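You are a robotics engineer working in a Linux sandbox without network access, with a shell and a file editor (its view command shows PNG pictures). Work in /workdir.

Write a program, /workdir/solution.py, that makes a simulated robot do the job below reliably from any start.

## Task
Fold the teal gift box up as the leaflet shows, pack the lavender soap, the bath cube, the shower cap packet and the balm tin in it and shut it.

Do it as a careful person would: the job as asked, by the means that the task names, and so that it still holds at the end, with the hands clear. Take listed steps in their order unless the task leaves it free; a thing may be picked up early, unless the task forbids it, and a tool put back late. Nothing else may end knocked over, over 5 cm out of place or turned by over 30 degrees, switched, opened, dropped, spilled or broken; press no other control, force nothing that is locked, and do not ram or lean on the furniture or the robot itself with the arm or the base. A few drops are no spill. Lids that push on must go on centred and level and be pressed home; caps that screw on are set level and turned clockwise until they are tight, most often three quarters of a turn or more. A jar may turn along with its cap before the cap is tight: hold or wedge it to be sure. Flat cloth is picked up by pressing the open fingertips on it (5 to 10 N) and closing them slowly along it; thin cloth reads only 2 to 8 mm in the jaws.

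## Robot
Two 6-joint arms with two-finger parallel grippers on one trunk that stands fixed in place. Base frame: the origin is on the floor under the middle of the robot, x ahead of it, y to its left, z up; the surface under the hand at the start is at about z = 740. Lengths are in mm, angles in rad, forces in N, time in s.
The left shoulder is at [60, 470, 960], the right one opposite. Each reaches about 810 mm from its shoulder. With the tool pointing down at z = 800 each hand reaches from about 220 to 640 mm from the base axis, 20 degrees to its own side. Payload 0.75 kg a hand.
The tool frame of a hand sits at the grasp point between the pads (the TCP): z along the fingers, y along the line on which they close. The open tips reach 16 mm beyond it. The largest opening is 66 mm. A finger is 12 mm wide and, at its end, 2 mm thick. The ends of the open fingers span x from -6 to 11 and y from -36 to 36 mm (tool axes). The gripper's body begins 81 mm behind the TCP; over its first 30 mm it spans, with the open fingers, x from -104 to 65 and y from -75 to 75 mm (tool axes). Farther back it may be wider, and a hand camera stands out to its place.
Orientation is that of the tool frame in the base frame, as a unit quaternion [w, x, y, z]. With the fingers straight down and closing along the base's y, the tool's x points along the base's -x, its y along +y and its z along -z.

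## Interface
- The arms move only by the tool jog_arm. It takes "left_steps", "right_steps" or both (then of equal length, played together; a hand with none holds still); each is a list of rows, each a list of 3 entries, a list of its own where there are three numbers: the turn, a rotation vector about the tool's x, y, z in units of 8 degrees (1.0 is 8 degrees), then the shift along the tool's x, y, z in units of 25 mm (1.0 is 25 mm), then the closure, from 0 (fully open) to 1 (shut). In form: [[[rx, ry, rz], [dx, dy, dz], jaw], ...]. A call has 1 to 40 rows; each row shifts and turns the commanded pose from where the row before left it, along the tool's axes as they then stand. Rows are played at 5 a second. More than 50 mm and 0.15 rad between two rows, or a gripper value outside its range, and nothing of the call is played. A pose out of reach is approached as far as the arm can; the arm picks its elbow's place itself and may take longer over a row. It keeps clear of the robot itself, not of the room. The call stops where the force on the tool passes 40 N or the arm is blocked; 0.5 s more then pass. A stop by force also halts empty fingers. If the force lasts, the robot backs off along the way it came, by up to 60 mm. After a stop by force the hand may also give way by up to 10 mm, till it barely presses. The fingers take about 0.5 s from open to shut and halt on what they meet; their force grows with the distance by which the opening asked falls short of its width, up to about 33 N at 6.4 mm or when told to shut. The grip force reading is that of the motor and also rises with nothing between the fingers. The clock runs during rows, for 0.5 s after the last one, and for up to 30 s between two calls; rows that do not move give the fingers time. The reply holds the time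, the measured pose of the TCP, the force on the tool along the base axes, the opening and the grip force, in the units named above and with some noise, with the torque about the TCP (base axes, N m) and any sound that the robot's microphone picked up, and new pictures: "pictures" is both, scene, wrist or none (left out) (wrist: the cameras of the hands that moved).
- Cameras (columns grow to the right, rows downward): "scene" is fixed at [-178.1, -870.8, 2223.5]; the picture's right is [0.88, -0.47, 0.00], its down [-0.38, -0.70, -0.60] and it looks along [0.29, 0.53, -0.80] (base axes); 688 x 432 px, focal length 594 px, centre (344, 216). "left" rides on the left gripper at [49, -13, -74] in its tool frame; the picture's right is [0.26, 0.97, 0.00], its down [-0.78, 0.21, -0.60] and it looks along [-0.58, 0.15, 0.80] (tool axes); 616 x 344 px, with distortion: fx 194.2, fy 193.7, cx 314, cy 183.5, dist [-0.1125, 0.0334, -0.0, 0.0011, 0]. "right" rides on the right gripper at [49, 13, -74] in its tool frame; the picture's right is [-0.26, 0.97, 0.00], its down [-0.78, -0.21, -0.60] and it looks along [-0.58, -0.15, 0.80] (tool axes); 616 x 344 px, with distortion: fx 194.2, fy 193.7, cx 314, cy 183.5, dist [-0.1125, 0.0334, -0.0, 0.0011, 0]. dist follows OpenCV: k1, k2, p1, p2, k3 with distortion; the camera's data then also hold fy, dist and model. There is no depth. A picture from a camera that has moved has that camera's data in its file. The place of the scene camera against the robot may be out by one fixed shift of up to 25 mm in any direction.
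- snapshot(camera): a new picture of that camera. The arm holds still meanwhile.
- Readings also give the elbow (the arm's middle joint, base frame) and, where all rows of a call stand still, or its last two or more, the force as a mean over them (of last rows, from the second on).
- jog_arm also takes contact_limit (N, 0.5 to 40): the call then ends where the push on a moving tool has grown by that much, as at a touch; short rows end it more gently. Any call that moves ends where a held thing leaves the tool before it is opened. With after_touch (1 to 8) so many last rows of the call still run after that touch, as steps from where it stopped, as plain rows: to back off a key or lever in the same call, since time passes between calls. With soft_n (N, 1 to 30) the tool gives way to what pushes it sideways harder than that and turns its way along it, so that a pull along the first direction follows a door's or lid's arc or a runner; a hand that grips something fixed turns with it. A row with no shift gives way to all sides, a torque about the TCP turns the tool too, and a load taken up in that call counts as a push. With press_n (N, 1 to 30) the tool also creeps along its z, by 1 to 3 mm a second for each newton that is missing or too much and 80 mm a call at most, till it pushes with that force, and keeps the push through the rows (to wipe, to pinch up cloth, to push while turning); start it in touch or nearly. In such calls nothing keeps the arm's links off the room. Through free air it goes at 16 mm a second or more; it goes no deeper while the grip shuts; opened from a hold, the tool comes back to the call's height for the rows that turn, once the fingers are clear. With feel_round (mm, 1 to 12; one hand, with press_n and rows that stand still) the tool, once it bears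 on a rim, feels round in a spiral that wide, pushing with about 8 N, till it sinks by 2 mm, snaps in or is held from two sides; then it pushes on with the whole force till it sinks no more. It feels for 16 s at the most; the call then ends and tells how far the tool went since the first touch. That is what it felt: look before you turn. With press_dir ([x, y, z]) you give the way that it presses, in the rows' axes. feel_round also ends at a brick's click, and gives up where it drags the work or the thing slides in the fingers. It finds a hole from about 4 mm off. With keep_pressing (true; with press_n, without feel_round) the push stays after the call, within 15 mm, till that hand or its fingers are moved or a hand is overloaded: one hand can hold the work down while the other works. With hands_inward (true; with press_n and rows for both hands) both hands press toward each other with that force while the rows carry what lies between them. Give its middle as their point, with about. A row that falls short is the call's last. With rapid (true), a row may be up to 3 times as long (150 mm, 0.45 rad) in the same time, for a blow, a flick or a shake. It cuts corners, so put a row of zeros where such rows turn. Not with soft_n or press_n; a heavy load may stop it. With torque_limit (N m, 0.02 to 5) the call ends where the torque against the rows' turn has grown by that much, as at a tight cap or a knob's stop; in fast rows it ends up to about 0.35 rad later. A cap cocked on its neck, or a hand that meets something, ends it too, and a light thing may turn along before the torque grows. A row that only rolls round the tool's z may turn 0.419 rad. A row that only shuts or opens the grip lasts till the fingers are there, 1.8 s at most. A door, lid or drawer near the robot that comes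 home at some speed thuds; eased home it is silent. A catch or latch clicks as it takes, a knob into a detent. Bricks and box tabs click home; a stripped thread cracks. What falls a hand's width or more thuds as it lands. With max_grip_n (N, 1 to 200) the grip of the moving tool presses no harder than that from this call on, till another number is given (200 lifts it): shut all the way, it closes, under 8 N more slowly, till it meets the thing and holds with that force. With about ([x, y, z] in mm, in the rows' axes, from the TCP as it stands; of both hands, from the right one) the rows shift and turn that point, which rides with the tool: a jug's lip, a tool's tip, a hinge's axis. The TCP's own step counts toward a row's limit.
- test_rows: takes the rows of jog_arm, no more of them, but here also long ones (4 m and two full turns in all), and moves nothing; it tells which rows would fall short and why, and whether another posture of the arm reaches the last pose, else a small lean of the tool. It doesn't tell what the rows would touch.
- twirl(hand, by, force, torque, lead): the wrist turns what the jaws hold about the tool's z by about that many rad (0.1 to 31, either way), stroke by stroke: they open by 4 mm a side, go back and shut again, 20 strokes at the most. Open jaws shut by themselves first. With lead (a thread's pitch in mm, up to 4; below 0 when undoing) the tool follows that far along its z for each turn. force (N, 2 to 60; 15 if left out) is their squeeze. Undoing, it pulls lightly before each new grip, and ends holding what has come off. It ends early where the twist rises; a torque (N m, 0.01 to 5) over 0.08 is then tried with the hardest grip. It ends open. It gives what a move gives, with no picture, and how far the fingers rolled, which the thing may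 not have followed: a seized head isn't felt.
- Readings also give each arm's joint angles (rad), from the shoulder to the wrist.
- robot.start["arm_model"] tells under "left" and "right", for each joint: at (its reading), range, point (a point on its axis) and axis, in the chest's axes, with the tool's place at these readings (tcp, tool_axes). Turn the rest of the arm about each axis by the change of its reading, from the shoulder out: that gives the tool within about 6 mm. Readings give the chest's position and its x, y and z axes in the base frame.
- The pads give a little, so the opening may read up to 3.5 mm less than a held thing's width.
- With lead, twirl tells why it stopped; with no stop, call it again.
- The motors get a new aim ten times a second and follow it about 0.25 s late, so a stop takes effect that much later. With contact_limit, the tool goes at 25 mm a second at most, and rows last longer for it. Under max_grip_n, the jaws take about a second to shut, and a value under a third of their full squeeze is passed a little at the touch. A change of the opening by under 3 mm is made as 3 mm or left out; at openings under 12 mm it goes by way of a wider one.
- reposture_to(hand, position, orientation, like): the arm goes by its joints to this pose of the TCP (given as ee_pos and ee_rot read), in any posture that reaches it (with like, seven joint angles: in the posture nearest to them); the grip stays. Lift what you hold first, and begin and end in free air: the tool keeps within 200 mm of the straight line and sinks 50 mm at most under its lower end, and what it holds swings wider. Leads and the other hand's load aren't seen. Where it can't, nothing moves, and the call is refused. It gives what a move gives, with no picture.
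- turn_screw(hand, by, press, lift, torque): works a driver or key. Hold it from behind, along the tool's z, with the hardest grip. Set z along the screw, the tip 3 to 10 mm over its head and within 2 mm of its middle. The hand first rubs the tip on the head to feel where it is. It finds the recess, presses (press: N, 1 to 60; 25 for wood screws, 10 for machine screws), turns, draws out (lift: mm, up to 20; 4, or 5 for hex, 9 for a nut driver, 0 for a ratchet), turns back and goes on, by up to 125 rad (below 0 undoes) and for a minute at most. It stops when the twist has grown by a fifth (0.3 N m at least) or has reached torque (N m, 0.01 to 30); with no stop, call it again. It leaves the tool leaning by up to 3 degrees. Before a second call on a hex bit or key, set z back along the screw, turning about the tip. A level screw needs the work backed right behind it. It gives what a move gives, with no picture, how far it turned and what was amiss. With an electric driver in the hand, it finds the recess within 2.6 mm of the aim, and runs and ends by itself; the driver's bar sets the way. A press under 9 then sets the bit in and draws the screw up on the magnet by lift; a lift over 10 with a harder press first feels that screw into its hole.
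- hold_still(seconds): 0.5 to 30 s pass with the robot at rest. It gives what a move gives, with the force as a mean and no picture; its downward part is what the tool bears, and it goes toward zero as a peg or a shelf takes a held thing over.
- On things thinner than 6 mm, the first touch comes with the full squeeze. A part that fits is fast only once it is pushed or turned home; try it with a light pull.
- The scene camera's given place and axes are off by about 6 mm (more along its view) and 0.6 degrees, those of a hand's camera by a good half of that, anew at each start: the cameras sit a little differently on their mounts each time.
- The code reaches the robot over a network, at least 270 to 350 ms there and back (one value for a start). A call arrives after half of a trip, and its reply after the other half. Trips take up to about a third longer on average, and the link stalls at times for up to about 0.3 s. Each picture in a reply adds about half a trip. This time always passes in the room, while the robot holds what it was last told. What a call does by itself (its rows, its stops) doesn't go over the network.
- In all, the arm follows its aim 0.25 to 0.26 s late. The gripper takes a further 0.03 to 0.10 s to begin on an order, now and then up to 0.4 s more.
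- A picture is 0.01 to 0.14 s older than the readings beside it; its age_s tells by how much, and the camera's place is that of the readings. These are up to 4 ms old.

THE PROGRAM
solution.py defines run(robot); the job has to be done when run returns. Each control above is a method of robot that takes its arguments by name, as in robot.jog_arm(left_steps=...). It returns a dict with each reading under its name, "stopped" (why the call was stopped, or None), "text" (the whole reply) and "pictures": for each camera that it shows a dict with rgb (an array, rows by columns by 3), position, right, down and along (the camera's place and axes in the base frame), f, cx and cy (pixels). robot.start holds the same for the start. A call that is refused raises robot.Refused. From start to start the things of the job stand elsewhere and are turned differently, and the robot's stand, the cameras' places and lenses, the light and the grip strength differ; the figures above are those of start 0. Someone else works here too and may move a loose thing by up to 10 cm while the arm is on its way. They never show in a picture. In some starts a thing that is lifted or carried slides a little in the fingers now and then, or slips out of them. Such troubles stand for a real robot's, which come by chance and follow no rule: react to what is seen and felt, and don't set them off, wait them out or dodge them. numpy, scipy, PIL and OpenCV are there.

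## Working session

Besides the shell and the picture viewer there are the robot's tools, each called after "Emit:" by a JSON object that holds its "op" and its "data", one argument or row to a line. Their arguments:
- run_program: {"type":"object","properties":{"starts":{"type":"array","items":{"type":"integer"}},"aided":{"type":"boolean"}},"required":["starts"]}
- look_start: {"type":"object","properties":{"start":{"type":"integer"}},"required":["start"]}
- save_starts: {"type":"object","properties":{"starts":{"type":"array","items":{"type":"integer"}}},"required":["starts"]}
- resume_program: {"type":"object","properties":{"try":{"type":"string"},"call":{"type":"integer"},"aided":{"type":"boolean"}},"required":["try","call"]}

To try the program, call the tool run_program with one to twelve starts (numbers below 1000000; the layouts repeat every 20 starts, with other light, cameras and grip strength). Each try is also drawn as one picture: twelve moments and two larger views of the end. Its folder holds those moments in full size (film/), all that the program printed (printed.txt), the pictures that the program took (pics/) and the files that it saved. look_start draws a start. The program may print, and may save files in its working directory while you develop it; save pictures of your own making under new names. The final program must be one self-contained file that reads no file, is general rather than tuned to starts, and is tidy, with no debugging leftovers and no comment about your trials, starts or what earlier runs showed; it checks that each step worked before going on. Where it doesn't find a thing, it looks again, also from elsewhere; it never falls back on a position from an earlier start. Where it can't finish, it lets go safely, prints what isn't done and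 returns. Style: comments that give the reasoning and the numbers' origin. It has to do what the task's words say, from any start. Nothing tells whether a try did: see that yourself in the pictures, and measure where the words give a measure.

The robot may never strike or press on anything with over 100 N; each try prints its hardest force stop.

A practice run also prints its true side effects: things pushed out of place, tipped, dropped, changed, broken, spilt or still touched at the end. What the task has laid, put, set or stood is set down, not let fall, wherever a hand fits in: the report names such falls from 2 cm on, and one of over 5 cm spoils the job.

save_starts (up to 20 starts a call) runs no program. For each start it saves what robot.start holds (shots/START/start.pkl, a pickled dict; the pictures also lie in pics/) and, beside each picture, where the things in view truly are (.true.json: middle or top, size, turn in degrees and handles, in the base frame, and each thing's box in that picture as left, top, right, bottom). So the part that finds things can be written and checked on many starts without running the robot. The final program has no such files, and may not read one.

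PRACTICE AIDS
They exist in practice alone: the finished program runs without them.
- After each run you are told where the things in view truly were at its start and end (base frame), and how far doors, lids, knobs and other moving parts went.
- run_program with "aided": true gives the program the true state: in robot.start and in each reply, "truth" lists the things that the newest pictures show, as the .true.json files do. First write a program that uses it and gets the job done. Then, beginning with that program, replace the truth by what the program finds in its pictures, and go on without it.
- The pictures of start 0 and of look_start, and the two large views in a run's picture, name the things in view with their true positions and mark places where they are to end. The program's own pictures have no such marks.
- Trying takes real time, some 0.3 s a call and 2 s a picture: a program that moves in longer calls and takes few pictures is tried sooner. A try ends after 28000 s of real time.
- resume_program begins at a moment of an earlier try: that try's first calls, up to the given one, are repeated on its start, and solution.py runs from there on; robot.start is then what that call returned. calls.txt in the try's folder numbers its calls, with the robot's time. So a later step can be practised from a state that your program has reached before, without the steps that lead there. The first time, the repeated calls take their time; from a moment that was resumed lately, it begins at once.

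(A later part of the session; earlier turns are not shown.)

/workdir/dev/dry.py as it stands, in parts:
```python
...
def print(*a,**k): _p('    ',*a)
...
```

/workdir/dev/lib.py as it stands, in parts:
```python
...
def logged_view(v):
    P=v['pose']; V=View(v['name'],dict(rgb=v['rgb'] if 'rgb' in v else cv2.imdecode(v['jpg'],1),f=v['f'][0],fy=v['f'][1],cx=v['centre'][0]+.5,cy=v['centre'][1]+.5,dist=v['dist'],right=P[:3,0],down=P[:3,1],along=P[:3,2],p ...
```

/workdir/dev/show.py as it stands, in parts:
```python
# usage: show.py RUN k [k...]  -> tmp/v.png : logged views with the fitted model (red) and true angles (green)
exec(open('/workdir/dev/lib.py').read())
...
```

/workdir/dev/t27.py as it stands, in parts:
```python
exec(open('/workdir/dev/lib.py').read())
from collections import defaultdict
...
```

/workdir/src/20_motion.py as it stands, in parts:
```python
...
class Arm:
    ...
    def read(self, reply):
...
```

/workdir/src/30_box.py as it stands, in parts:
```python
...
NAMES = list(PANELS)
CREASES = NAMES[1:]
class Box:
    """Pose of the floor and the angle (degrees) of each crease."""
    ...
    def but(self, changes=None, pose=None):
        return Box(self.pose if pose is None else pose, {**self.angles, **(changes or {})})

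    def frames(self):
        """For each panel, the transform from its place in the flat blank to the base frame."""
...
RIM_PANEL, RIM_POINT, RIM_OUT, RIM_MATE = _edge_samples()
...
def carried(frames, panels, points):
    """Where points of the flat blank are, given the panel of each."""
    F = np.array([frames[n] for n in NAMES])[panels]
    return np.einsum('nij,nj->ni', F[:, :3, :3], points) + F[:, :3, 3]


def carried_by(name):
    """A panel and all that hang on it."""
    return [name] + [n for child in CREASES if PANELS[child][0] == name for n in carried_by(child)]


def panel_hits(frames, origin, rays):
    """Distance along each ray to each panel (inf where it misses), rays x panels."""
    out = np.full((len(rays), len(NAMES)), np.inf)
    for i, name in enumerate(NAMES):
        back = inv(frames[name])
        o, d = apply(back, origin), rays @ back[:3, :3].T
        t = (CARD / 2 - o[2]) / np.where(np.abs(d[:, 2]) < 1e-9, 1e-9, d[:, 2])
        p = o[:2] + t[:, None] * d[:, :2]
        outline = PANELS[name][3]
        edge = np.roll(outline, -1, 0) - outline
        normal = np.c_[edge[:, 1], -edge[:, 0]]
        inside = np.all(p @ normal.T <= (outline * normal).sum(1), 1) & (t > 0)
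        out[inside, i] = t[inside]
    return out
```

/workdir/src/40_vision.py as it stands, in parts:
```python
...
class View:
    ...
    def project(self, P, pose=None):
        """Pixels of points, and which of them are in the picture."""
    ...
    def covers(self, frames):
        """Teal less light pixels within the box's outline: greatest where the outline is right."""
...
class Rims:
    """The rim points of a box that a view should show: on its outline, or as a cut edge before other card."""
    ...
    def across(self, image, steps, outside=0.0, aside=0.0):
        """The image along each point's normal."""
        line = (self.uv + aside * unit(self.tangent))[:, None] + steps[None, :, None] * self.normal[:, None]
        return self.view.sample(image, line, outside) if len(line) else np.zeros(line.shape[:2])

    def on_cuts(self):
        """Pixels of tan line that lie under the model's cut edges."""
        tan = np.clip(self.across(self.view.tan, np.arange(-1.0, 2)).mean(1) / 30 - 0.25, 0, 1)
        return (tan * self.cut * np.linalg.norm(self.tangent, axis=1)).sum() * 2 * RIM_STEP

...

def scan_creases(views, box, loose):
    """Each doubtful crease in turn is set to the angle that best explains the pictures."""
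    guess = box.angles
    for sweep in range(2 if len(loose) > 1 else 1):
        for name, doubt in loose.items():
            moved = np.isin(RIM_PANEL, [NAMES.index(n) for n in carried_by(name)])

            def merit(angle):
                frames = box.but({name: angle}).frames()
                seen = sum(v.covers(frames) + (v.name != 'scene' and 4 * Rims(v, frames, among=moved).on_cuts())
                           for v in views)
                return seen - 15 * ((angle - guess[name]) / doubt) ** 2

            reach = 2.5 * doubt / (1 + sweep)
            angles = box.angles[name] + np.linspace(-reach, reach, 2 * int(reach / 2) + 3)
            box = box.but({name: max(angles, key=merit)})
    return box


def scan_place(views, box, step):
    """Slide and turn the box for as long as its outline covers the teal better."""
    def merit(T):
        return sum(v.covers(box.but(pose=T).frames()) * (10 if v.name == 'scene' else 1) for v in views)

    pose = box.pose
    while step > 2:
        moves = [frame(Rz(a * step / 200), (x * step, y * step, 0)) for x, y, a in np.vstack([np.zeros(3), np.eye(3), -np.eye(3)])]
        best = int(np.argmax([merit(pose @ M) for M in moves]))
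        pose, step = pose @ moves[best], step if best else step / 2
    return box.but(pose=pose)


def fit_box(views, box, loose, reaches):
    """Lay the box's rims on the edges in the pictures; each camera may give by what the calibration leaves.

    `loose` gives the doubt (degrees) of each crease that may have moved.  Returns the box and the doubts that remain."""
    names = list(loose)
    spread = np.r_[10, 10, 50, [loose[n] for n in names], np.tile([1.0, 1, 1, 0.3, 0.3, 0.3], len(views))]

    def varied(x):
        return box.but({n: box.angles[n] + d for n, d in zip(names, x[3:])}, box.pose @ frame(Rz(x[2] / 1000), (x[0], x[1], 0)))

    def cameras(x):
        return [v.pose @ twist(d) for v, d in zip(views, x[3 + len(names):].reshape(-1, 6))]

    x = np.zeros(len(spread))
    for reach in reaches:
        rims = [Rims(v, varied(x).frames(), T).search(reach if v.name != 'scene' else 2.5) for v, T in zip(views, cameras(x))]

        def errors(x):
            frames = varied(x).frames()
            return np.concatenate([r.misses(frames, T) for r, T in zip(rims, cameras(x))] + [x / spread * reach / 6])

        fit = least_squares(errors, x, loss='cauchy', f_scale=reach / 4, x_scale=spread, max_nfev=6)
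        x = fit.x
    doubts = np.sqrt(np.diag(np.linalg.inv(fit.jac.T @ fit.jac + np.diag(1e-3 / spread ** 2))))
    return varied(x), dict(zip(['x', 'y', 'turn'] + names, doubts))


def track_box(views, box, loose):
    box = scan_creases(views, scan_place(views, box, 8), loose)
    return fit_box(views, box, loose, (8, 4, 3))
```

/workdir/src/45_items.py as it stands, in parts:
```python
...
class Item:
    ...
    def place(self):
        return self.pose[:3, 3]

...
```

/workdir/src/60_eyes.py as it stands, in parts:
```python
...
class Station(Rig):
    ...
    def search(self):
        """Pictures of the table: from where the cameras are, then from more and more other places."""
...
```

```bash
cd /workdir; python3 - <<'E'
exec(open('dev/lib.py').read())
o=pickle.load(open('runs/045_start19/log.pkl','rb')); ims=[]
for k,i in((25,1),(33,1),(33,2),(40,1),(43,1),(43,2),(82,1),(82,2)):
    s=o['shots'][k]; V=logged_view(s['views'][i]); im=((V.rgb[...,::-1]/255.)**.75*255).astype('u1').copy()
    R=Rims(V,Box(*s['fit']).frames()).search(3)
    for uv,c,g in zip(R.uv,R.cut,R.good): cv2.circle(im,tuple(np.int32(uv+.5)),1,((0,255,0) if not c else (255,128,0)) if g else ((0,0,255) if not c else (255,0,255)),-1)
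    cv2.putText(im,'%d:%s'%(k,s['tag']),(3,14),0,.5,(0,0,255),1); ims.append(im); print(k,s['ang'])
cv2.imwrite('tmp/v.png',np.vstack([np.hstack(ims[r:r+2]) for r in range(0,len(ims),2)]))
E
```

```text
25 {'back': -0.0, 'ear_f+': 87.8, 'lid': 0.3, 'ear_b-': -10.5, 'ear_b+': -19.0, 'side+': 90.3, 'front': 0.0, 'top': 0.0, 'inner': 0.0, 'wing-': 0.4}
33 {'inner': 66.6, 'top': 1.5, 'front': 35.7, 'ear_f+': 87.6, 'ear_f-': 86.7, 'side+': 88.8, 'side-': 87.0, 'ear_b+': 92.4, 'ear_b-': 91.8, 'back': -0.0, 'flap': 0.3, 'wing+': 0.4}
33 {'inner': 66.6, 'top': 1.5, 'front': 35.7, 'ear_f+': 87.6, 'ear_f-': 86.7, 'side+': 88.8, 'side-': 87.0, 'ear_b+': 92.4, 'ear_b-': 91.8, 'back': -0.0, 'flap': 0.3, 'wing+': 0.4}
40 {'inner': 93.5, 'front': 89.5, 'top': 85.7, 'ear_f-': 89.6, 'side-': 89.4, 'side+': 89.5, 'ear_b-': 91.5, 'ear_b+': 92.2, 'back': 31.3, 'flap': 12.0, 'wing-': 103.0, 'lid': 5.6}
43 {'inner': 93.9, 'front': 89.5, 'top': 85.3, 'flap': 80.3, 'side-': 89.3, 'side+': 89.4, 'ear_b-': 91.4, 'ear_b+': 92.0, 'back': 15.0, 'lid': 4.3, 'wing-': 102.9}
43 {'inner': 93.9, 'front': 89.5, 'top': 85.3, 'flap': 80.3, 'side-': 89.3, 'side+': 89.4, 'ear_b-': 91.4, 'ear_b+': 92.0, 'back': 15.0, 'lid': 4.3, 'wing-': 102.9}
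82 {'lid': 48.7, 'flap': 65.1, 'wing-': 102.9, 'wing+': 103.2, 'top': 83.8, 'back': 90.5, 'front': 89.5, 'inner': 95.4, 'ear_b-': 91.4, 'ear_b+': 92.0, 'side-': 89.3, 'side+': 89.4}
82 {'lid': 48.7, 'flap': 65.1, 'wing-': 102.9, 'wing+': 103.2, 'top': 83.8, 'back': 90.5, 'front': 89.5, 'inner': 95.4, 'ear_b-': 91.4, 'ear_b+': 92.0, 'side-': 89.3, 'side+': 89.4}
```

View /workdir/tmp/v.png

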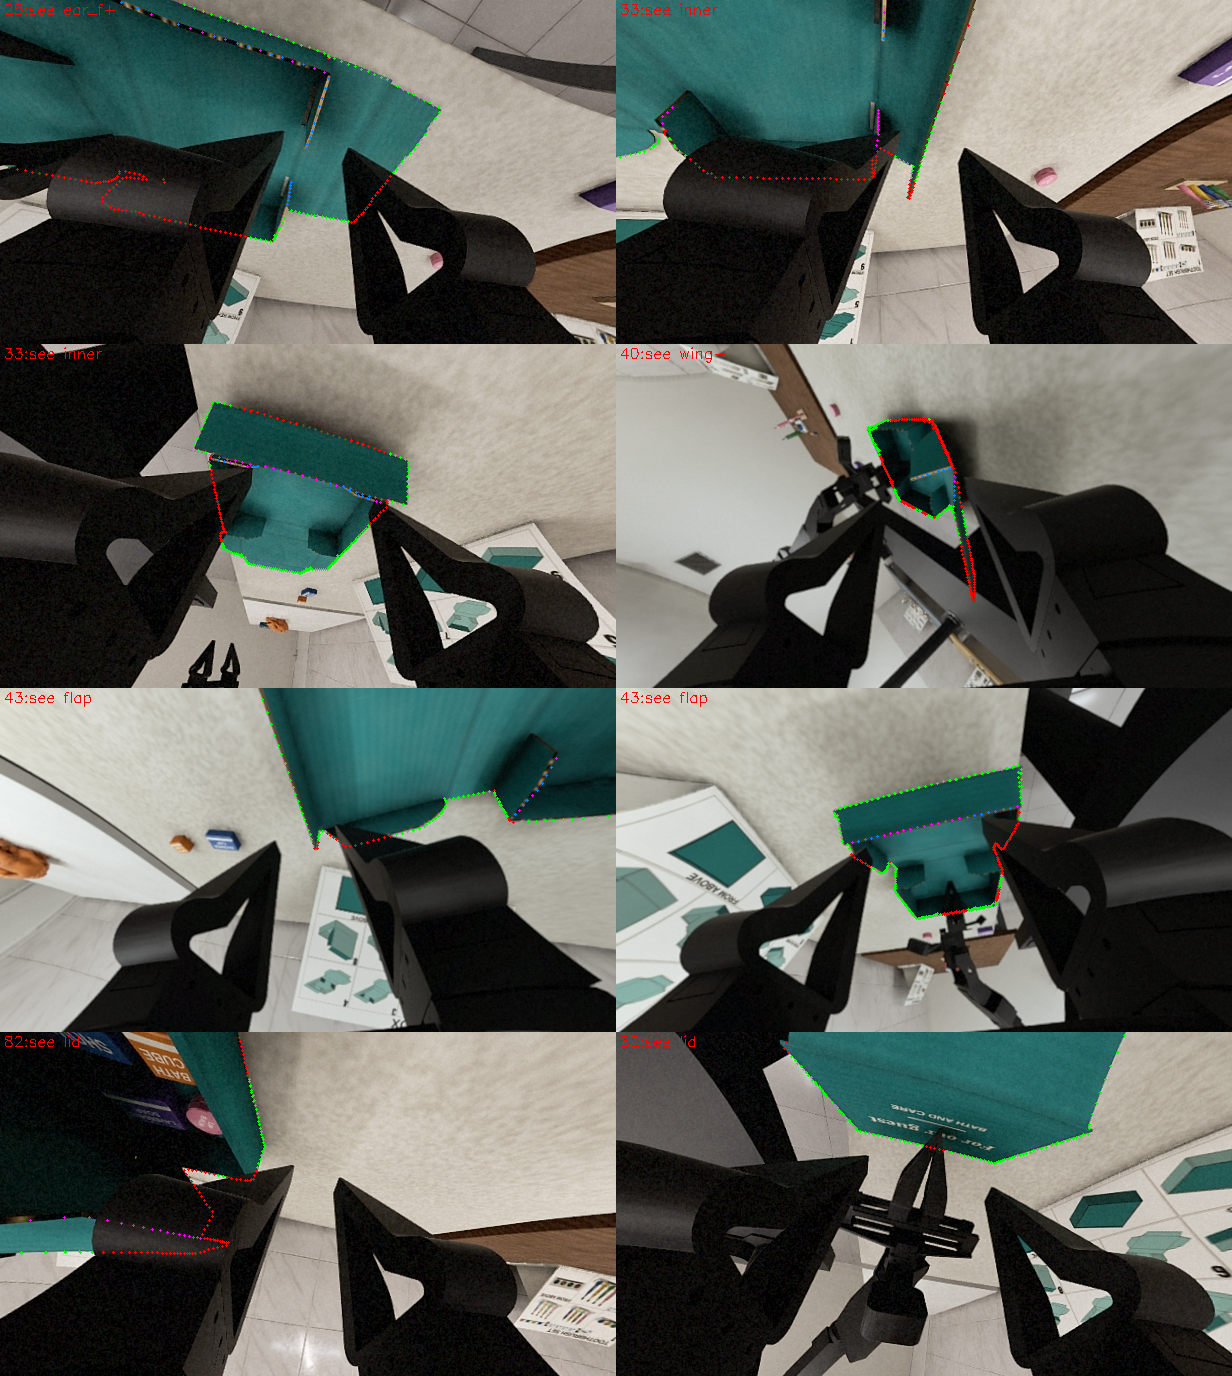

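```bash
cd /workdir; python3 - <<'E'
p='src/40_vision.py'; s=open(p).read()
a=s.index("def scan_creases("); b=s.index("def scan_place(")
s=s[:a]+'''def scan_creases(views, box, loose):
    """Each doubtful crease in turn is set to the angle that best explains the pictures."""
    for sweep in range(2 if len(loose) > 1 else 1):
        for name, (low, likely, high) in loose.items():
            def merit(angle):
                frames = box.but({name: angle}).frames()
                seen = sum(v.covers(frames) + (v.name != 'scene' and 4 * Rims(v, frames, among=RIM_MOVED[name]).on_cuts())
                           for v in views)
                return seen - 60 * np.log(1 + ((angle - likely) / (3 + (high - low) / 25)) ** 2)

            box = box.but({name: max(np.linspace(low, high, int((high - low) / 2) + 3), key=merit)})
    return box


'''+s[b:]
s=s.replace('''    `loose` gives the doubt (degrees) of each crease that may have moved.  Returns the box and the doubts that remain."""
    names = list(loose)
    spread = np.r_[10, 10, 50, [loose[n] for n in names],''','''    Returns the box and the doubt (mm) that remains of its place."""
    names = list(loose)
    spread = np.r_[10, 10, 50, [min((high - low) / 4, 4) for low, _, high in loose.values()],
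                  ''')
s=s.replace('''    return varied(x), dict(zip(['x', 'y', 'turn'] + names, doubts))
''','''    return varied(x), max(doubts[0], doubts[1], doubts[2] / 10)
''')
s=s.replace('''def track_box(views, box, loose):
    box = scan_creases(views, scan_place(views, box, 8), loose)
    return fit_box(views, box, loose, (8, 4, 3))
''','''def track_box(views, box, loose):
    """`loose` gives the least, the likely and the greatest angle of each crease that may have moved."""
    box = box.but({name: likely for name, (_, likely, _) in loose.items()})
    box = scan_creases(views, scan_place(views, box, 8), {n: loose[n] for n in CREASES if n in loose})
    return fit_box(views, box, loose, (8, 4, 3))


def telling(view, box, name, pose=None):
    """How firmly a view pins a crease down: its rim points, weighed by the pixels they move for a degree.

    For a picture that was taken, only points that lie on an edge count; from another `pose`, all clear of the fingers."""
    rims = Rims(view, box.frames(), pose, RIM_MOVED[name])
    later = view.project(carried(box.but({name: box.angles[name] + 1}).frames(), rims.panel, rims.local), pose)[0]
    weight = np.minimum(((later - rims.uv) * rims.normal).sum(1) ** 2, 0.5) * np.where(rims.cut, 0.3, 1)
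    if pose is None:
        return weight @ (rims.search(3).good & (np.linalg.norm(rims.found - rims.uv, axis=1) < 1.5))
    return weight @ (rims.across(view.dark, np.arange(-8.0, 9, 8)).max(1, initial=0) < 0.5)
''')
open(p,'w').write(s)
p='src/30_box.py'; s=open(p).read()
s=s.replace('''def panel_hits(''','''RIM_MOVED = {name: np.isin(RIM_PANEL, [NAMES.index(n) for n in carried_by(name)]) for name in NAMES}


def panel_hits(''')
open(p,'w').write(s)
E
cat > dev/t28.py <<'E'
# replay logged sees with the current tracker.  usage: t28.py RUN...
exec(open('/workdir/dev/lib.py').read())
def rng(n,e,old):
    if len(e)==3: return e
    a,d=e
    if n[:4]=='side' and d>20: return (old-5,89,104)
    if n[:3]=='ear' and d>20: return (old-10,a,108)
    return (a-2.5*d,a,min(a+2.5*d,max(a+15,108)))
for run in sys.argv[1:]:
    o=pickle.load(open(run+'/log.pkl','rb')); known={}
    for k,s in enumerate(o['shots']):
        if not s['tag'].startswith('see'): continue
        old=Box(*s['box']).but(known); known.update(s['ang']); V=[logged_view(v) for v in s['views']]
        if not s['expected']: continue
        loose={n:rng(n,e,old.angles[n]) for n,e in s['expected'].items()}; main=next(iter(loose)); out=[]
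        for m in sorted({2,len(V)}):
            b,d=track_box(V[:m],old.but({n:a for n,a in s['ang'].items() if n not in loose}),loose)
            out.append('v%d d%.1f t%.1f '%(m,d,sum(telling(v,b,main) for v in V[:m]))+' '.join('%s%+.0f'%(n[0],b.angles[n]-s['ang'][n]) for n in loose if n in s['ang']))
        print(k,main,s['ang'].get(main),' | '.join(out))
E
python3 dev/t28.py runs/045_start19 > tmp/d1.txt & python3 dev/t28.py runs/045_start12 runs/045_start0 > tmp/d2.txt; wait; cat tmp/d1.txt; head -42 tmp/d2.txt
```

```text
14 side- 2.7 v2 d0.7 t4.2 s+0
15 side- 3.1 v2 d0.7 t4.1 s+0
17 side- 17.9 v2 d0.8 t1.0 s-1
18 side- 87.9 v2 d1.0 t20.5 s+1 e+2 e-0 | v3 d1.2 t21.3 s+2 e+2 e-0
20 side+ 4.7 v2 d0.7 t1.5 s-0 | v3 d0.6 t2.1 s-0
21 side+ 17.9 v2 d0.7 t2.2 s-1
22 side+ 90.8 v2 d1.4 t1.8 s+0 e+18 e-0
24 ear_f- 86.9 v2 d0.8 t1.1 e-1 s+0
25 ear_f+ 87.8 v2 d0.7 t1.2 e-0 s-0
27 ear_b- 92.2 v2 d0.8 t1.0 e+0 s+0
28 ear_b+ 92.9 v2 d0.9 t0.8 e-0 s-0
30 inner 0.4 v2 d1.1 t7.6 i-0
31 inner 8.5 v2 d1.1 t6.2 i-3 | v3 d0.8 t9.4 i-1
32 front 42.6 v2 d0.9 t11.7 f+0 i-1 | v3 d0.6 t22.1 f+0 i-1
33 inner 66.6 v2 d1.1 t7.8 i-1 f+1 | v3 d0.7 t11.6 i+0 f+0
34 front 89.5 v2 d0.9 t19.1 f-0
35 flap 0.5 v2 d0.9 t2.0 f-0
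36 flap 9.3 v2 d0.9 t1.0 f-0
37 flap 23.7 v2 d1.5 t1.0 f-0 | v3 d0.8 t3.4 f-0
38 back 35.0 v2 d1.8 t42.9 b+2 l-4 f+2 | v3 d0.8 t59.5 b-0 l+0 f+1
39 wing- 65.9 v2 d2.0 t10.7 w-0 b-1 l+0 f+1 | v4 d0.7 t19.6 w+0 b+0 l+0 f+0
40 wing- 103.0 v2 d1.2 t0.4 w+1 b-1 l+2 f-1 | v3 d1.4 t2.6 w-1 b+0 l+0 f-0
41 wing+ 64.9 v2 d1.2 t7.6 w+1 b-0 l+0 f-1 | v3 d0.8 t12.8 w+1 b-0 l+0 f-1
42 wing+ 103.5 v2 d1.3 t0.6 w+0 b-1 l+1 f-0 | v4 d0.9 t1.9 w+0 b-0 l+0 f-0
43 flap 80.3 v2 d1.3 t10.5 f-0 b-0 l+0 | v3 d0.7 t12.1 f+0 b-1 l+1
82 lid 48.7 v2 d1.7 t28.2 l+1 b-1 f+6 | v3 d0.8 t58.2 l+0 b-0 f-0
83 lid 90.4 v2 d2.5 t10.0 l-4 b+3 | v4 d1.0 t60.9 l-4 b+4
18 side- 3.7 v2 d1.0 t3.4 s-0
19 side- 17.2 v2 d1.2 t1.0 s-1 | v3 d1.0 t1.7 s-1
20 side- 85.4 v2 d0.9 t17.4 s-0 e+3 e-0
21 side- 90.9 v2 d1.3 t13.7 s+1 e+3 e+0 | v3 d1.0 t9.6 s+1 e+3 e-0
23 side+ 15.6 v2 d0.8 t3.7 s-2 | v3 d0.7 t5.0 s-2
24 side+ 89.5 v2 d1.0 t2.9 s+0 e+11 e-0
26 ear_f- 86.3 v2 d1.0 t1.1 e-1 s+1
27 ear_f+ -13.3 v2 d0.8 t0.6 e+109 s+38 | v3 d0.9 t0.4 e+108 s+9
29 ear_b- 92.9 v2 d0.8 t1.1 e+0 s+0
30 ear_b+ -13.2 v2 d0.9 t0.0 e+105 s+40 | v4 d0.7 t1.8 e-10 s+30
32 inner 8.7 v2 d1.4 t2.5 i-1 | v3 d0.6 t8.5 i-1
33 front 43.3 v2 d1.2 t11.6 f+0 i-1 | v4 d0.6 t29.3 f-0 i+0
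34 inner 67.2 v2 d2.3 t1.3 i-0 f+3 | v3 d1.6 t11.9 i+2 f-0
35 front 89.5 v2 d2.4 t0.1 f+3 | v3 d1.4 t21.3 f-1
36 flap 3.0 v2 d1.5 t4.0 f-2 | v3 d1.4 t8.1 f-1
37 flap 21.5 v2 d2.1 t1.8 f-2 | v4 d0.7 t16.1 f-0
38 back 37.7 v2 d2.3 t23.4 b-1 l+1 f+0 | v3 d0.9 t34.4 b-0 l+0 f+0
39 wing- 65.2 v2 d1.5 t9.8 w+1 b-2 l+2 f+2 | v4 d1.1 t20.0 w+0 b-1 l+1 f+1
40 wing- 103.4 v2 d1.4 t1.2 w+1 b-1 l+1 f+0 | v4 d0.8 t9.7 w+0 b+0 l-0 f+0
41 wing+ 65.6 v2 d0.9 t2.0 w+3 b+1 f-0 | v3 d0.7 t4.5 w+3 b+1 f-1
42 wing+ 103.5 v2 d1.3 t0.4 w+1 b-0 f+1 | v4 d0.7 t2.4 w+0 b+0 f+1
43 flap 81.0 v2 d1.2 t10.0 f-0 b-1 l+0 | v4 d1.2 t16.9 f+0 b-0 l+0
17 side- 5.0 v2 d1.2 t2.9 s-0 | v4 d0.7 t16.3 s+0
18 side- 17.9 v2 d1.4 t0.7 s-0 | v4 d0.8 t8.9 s+0
19 side- 87.5 v2 d1.4 t14.6 s+1 e+3 e-1 | v3 d1.1 t16.3 s+2 e+3 e+0
21 side+ 5.2 v2 d0.9 t1.5 s-0 | v4 d0.7 t17.1 s-1
22 side+ 17.1 v2 d1.1 t2.4 s-2 | v4 d0.8 t6.7 s-1
23 side+ 89.5 v2 d1.5 t3.4 s-0 e+9 e-0 | v3 d1.1 t7.9 s-0 e+10 e-0
25 ear_f- 87.5 v2 d0.9 t1.1 e-0 s+0
26 ear_f+ -12.5 v2 d0.9 t0.0 e+99 s+12 | v3 d1.0 t0.1 e+87 s+43
28 ear_b- 92.6 v2 d1.0 t1.0 e+2 s+1
29 ear_b+ -12.5 v2 d1.3 t0.2 e+0 | v3 d0.8 t1.5 e-0
31 ear_b+ -12.5 v2 d1.2 t0.2 e+0 | v3 d0.8 t0.3 e+28
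33 ear_b+ -12.4 v2 d1.2 t0.0 e+105 s-3
37 inner 9.4 v2 d1.9 t0.7 i+0 | v4 d0.9 t14.6 i-0
38 front 41.5 v2 d1.3 t10.5 f+0 i+0 | v4 d0.6 t31.0 f+0 i+0
39 inner 60.5 v2 d1.9 t11.6 i+1 f-0 | v3 d0.8 t16.4 i+1 f-0
40 front 52.5 v2 d2.0 t10.9 f-3 i+4 | v4 d0.8 t60.6 f-1 i+1
41 front 52.5 v2 d1.8 t3.5 f-2 i+5 | v4 d0.7 t63.9 f-0 i+1
42 front 52.3 v2 d2.0 t9.7 f-4 i+3 | v4 d0.8 t60.4 f-1 i+1
43 front 89.4 v2 d1.1 t21.1 f-1 | v3 d0.8 t21.1 f-1
44 back -0.0 v2 d1.1 t46.8 b-0 f-0 | v3 d0.8 t56.6 b+0 f-0
```

```bash
cd /workdir; python3 - <<'E'
import pickle
o=pickle.load(open('runs/045_start19/log.pkl','rb'))
for k in (43,45,47,48,56,70,77,79,80,81,82,83):
    s=o['shots'][k]; print(k,s['tag'],{n:s['ang'].get(n) for n in('flap','lid','back','wing+','wing-','top')})
E
grep -n "" runs/045_start19/calls.txt | sed -n '563,592p' | cut -c1-150
```

```text
43 see flap {'flap': 80.3, 'lid': 4.3, 'back': 15.0, 'wing+': None, 'wing-': 102.9, 'top': 85.3}
45 see  {'flap': 80.2, 'lid': 3.9, 'back': 13.7, 'wing+': 103.4, 'wing-': 102.9, 'top': 85.3}
47 item {'flap': 80.2, 'lid': 3.9, 'back': 13.7, 'wing+': 103.4, 'wing-': 102.9, 'top': 85.3}
48 see  {'flap': None, 'lid': 3.8, 'back': 13.6, 'wing+': 103.4, 'wing-': 102.9, 'top': 85.3}
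56 see  {'flap': 80.2, 'lid': 3.8, 'back': 13.6, 'wing+': None, 'wing-': 102.9, 'top': 85.3}
70 see  {'flap': 80.2, 'lid': 3.8, 'back': 13.6, 'wing+': None, 'wing-': 102.9, 'top': 85.3}
77 see  {'flap': 80.2, 'lid': 3.8, 'back': 13.6, 'wing+': 103.4, 'wing-': None, 'top': 85.3}
79 item {'flap': 80.2, 'lid': 3.8, 'back': 13.6, 'wing+': 103.4, 'wing-': 102.9, 'top': 85.3}
80 see  {'flap': None, 'lid': 3.8, 'back': 13.6, 'wing+': 103.4, 'wing-': 102.9, 'top': 85.3}
81 item {'flap': None, 'lid': 3.8, 'back': 13.6, 'wing+': 103.4, 'wing-': 102.9, 'top': 85.3}
82 see lid {'flap': 65.1, 'lid': 48.7, 'back': 90.5, 'wing+': 103.2, 'wing-': 102.9, 'top': 83.8}
83 see lid {'flap': 89.2, 'lid': 90.4, 'back': 87.8, 'wing+': 103.1, 'wing-': 102.8, 'top': 83.7}
563:563 1921.5 s jog_arm
564:564 1926.4 s jog_arm
565:565 1930.7 s jog_arm
566:566 1937.2 s jog_arm
567:567 1942.5 s jog_arm
568:568 1947.5 s jog_arm
569:569 1952.1 s jog_arm
570:570 1952.5 s snapshot
571:571 1953.0 s snapshot
572:572 1960.5 s jog_arm
573:573 1960.9 s snapshot
574:574 1969.2 s jog_arm
575:575 1974.5 s jog_arm
576:576 1983.7 s jog_arm
577:577 1992.1 s jog_arm
578:578 1994.2 s jog_arm
579:579 2007.0 s hold_still
580:580 2009.6 s jog_arm
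581:581 2014.7 s jog_arm
582:582 2019.8 s jog_arm
583:583 2032.7 s hold_still
584:584 2033.0 s snapshot
585:585 2033.5 s snapshot
586:586 2039.3 s jog_arm
587:587 2039.6 s snapshot
588:588 2047.6 s jog_arm
589:589 2048.0 s snapshot
590:590 2051.9 s hold_still
591:591 2056.8 s jog_arm
```

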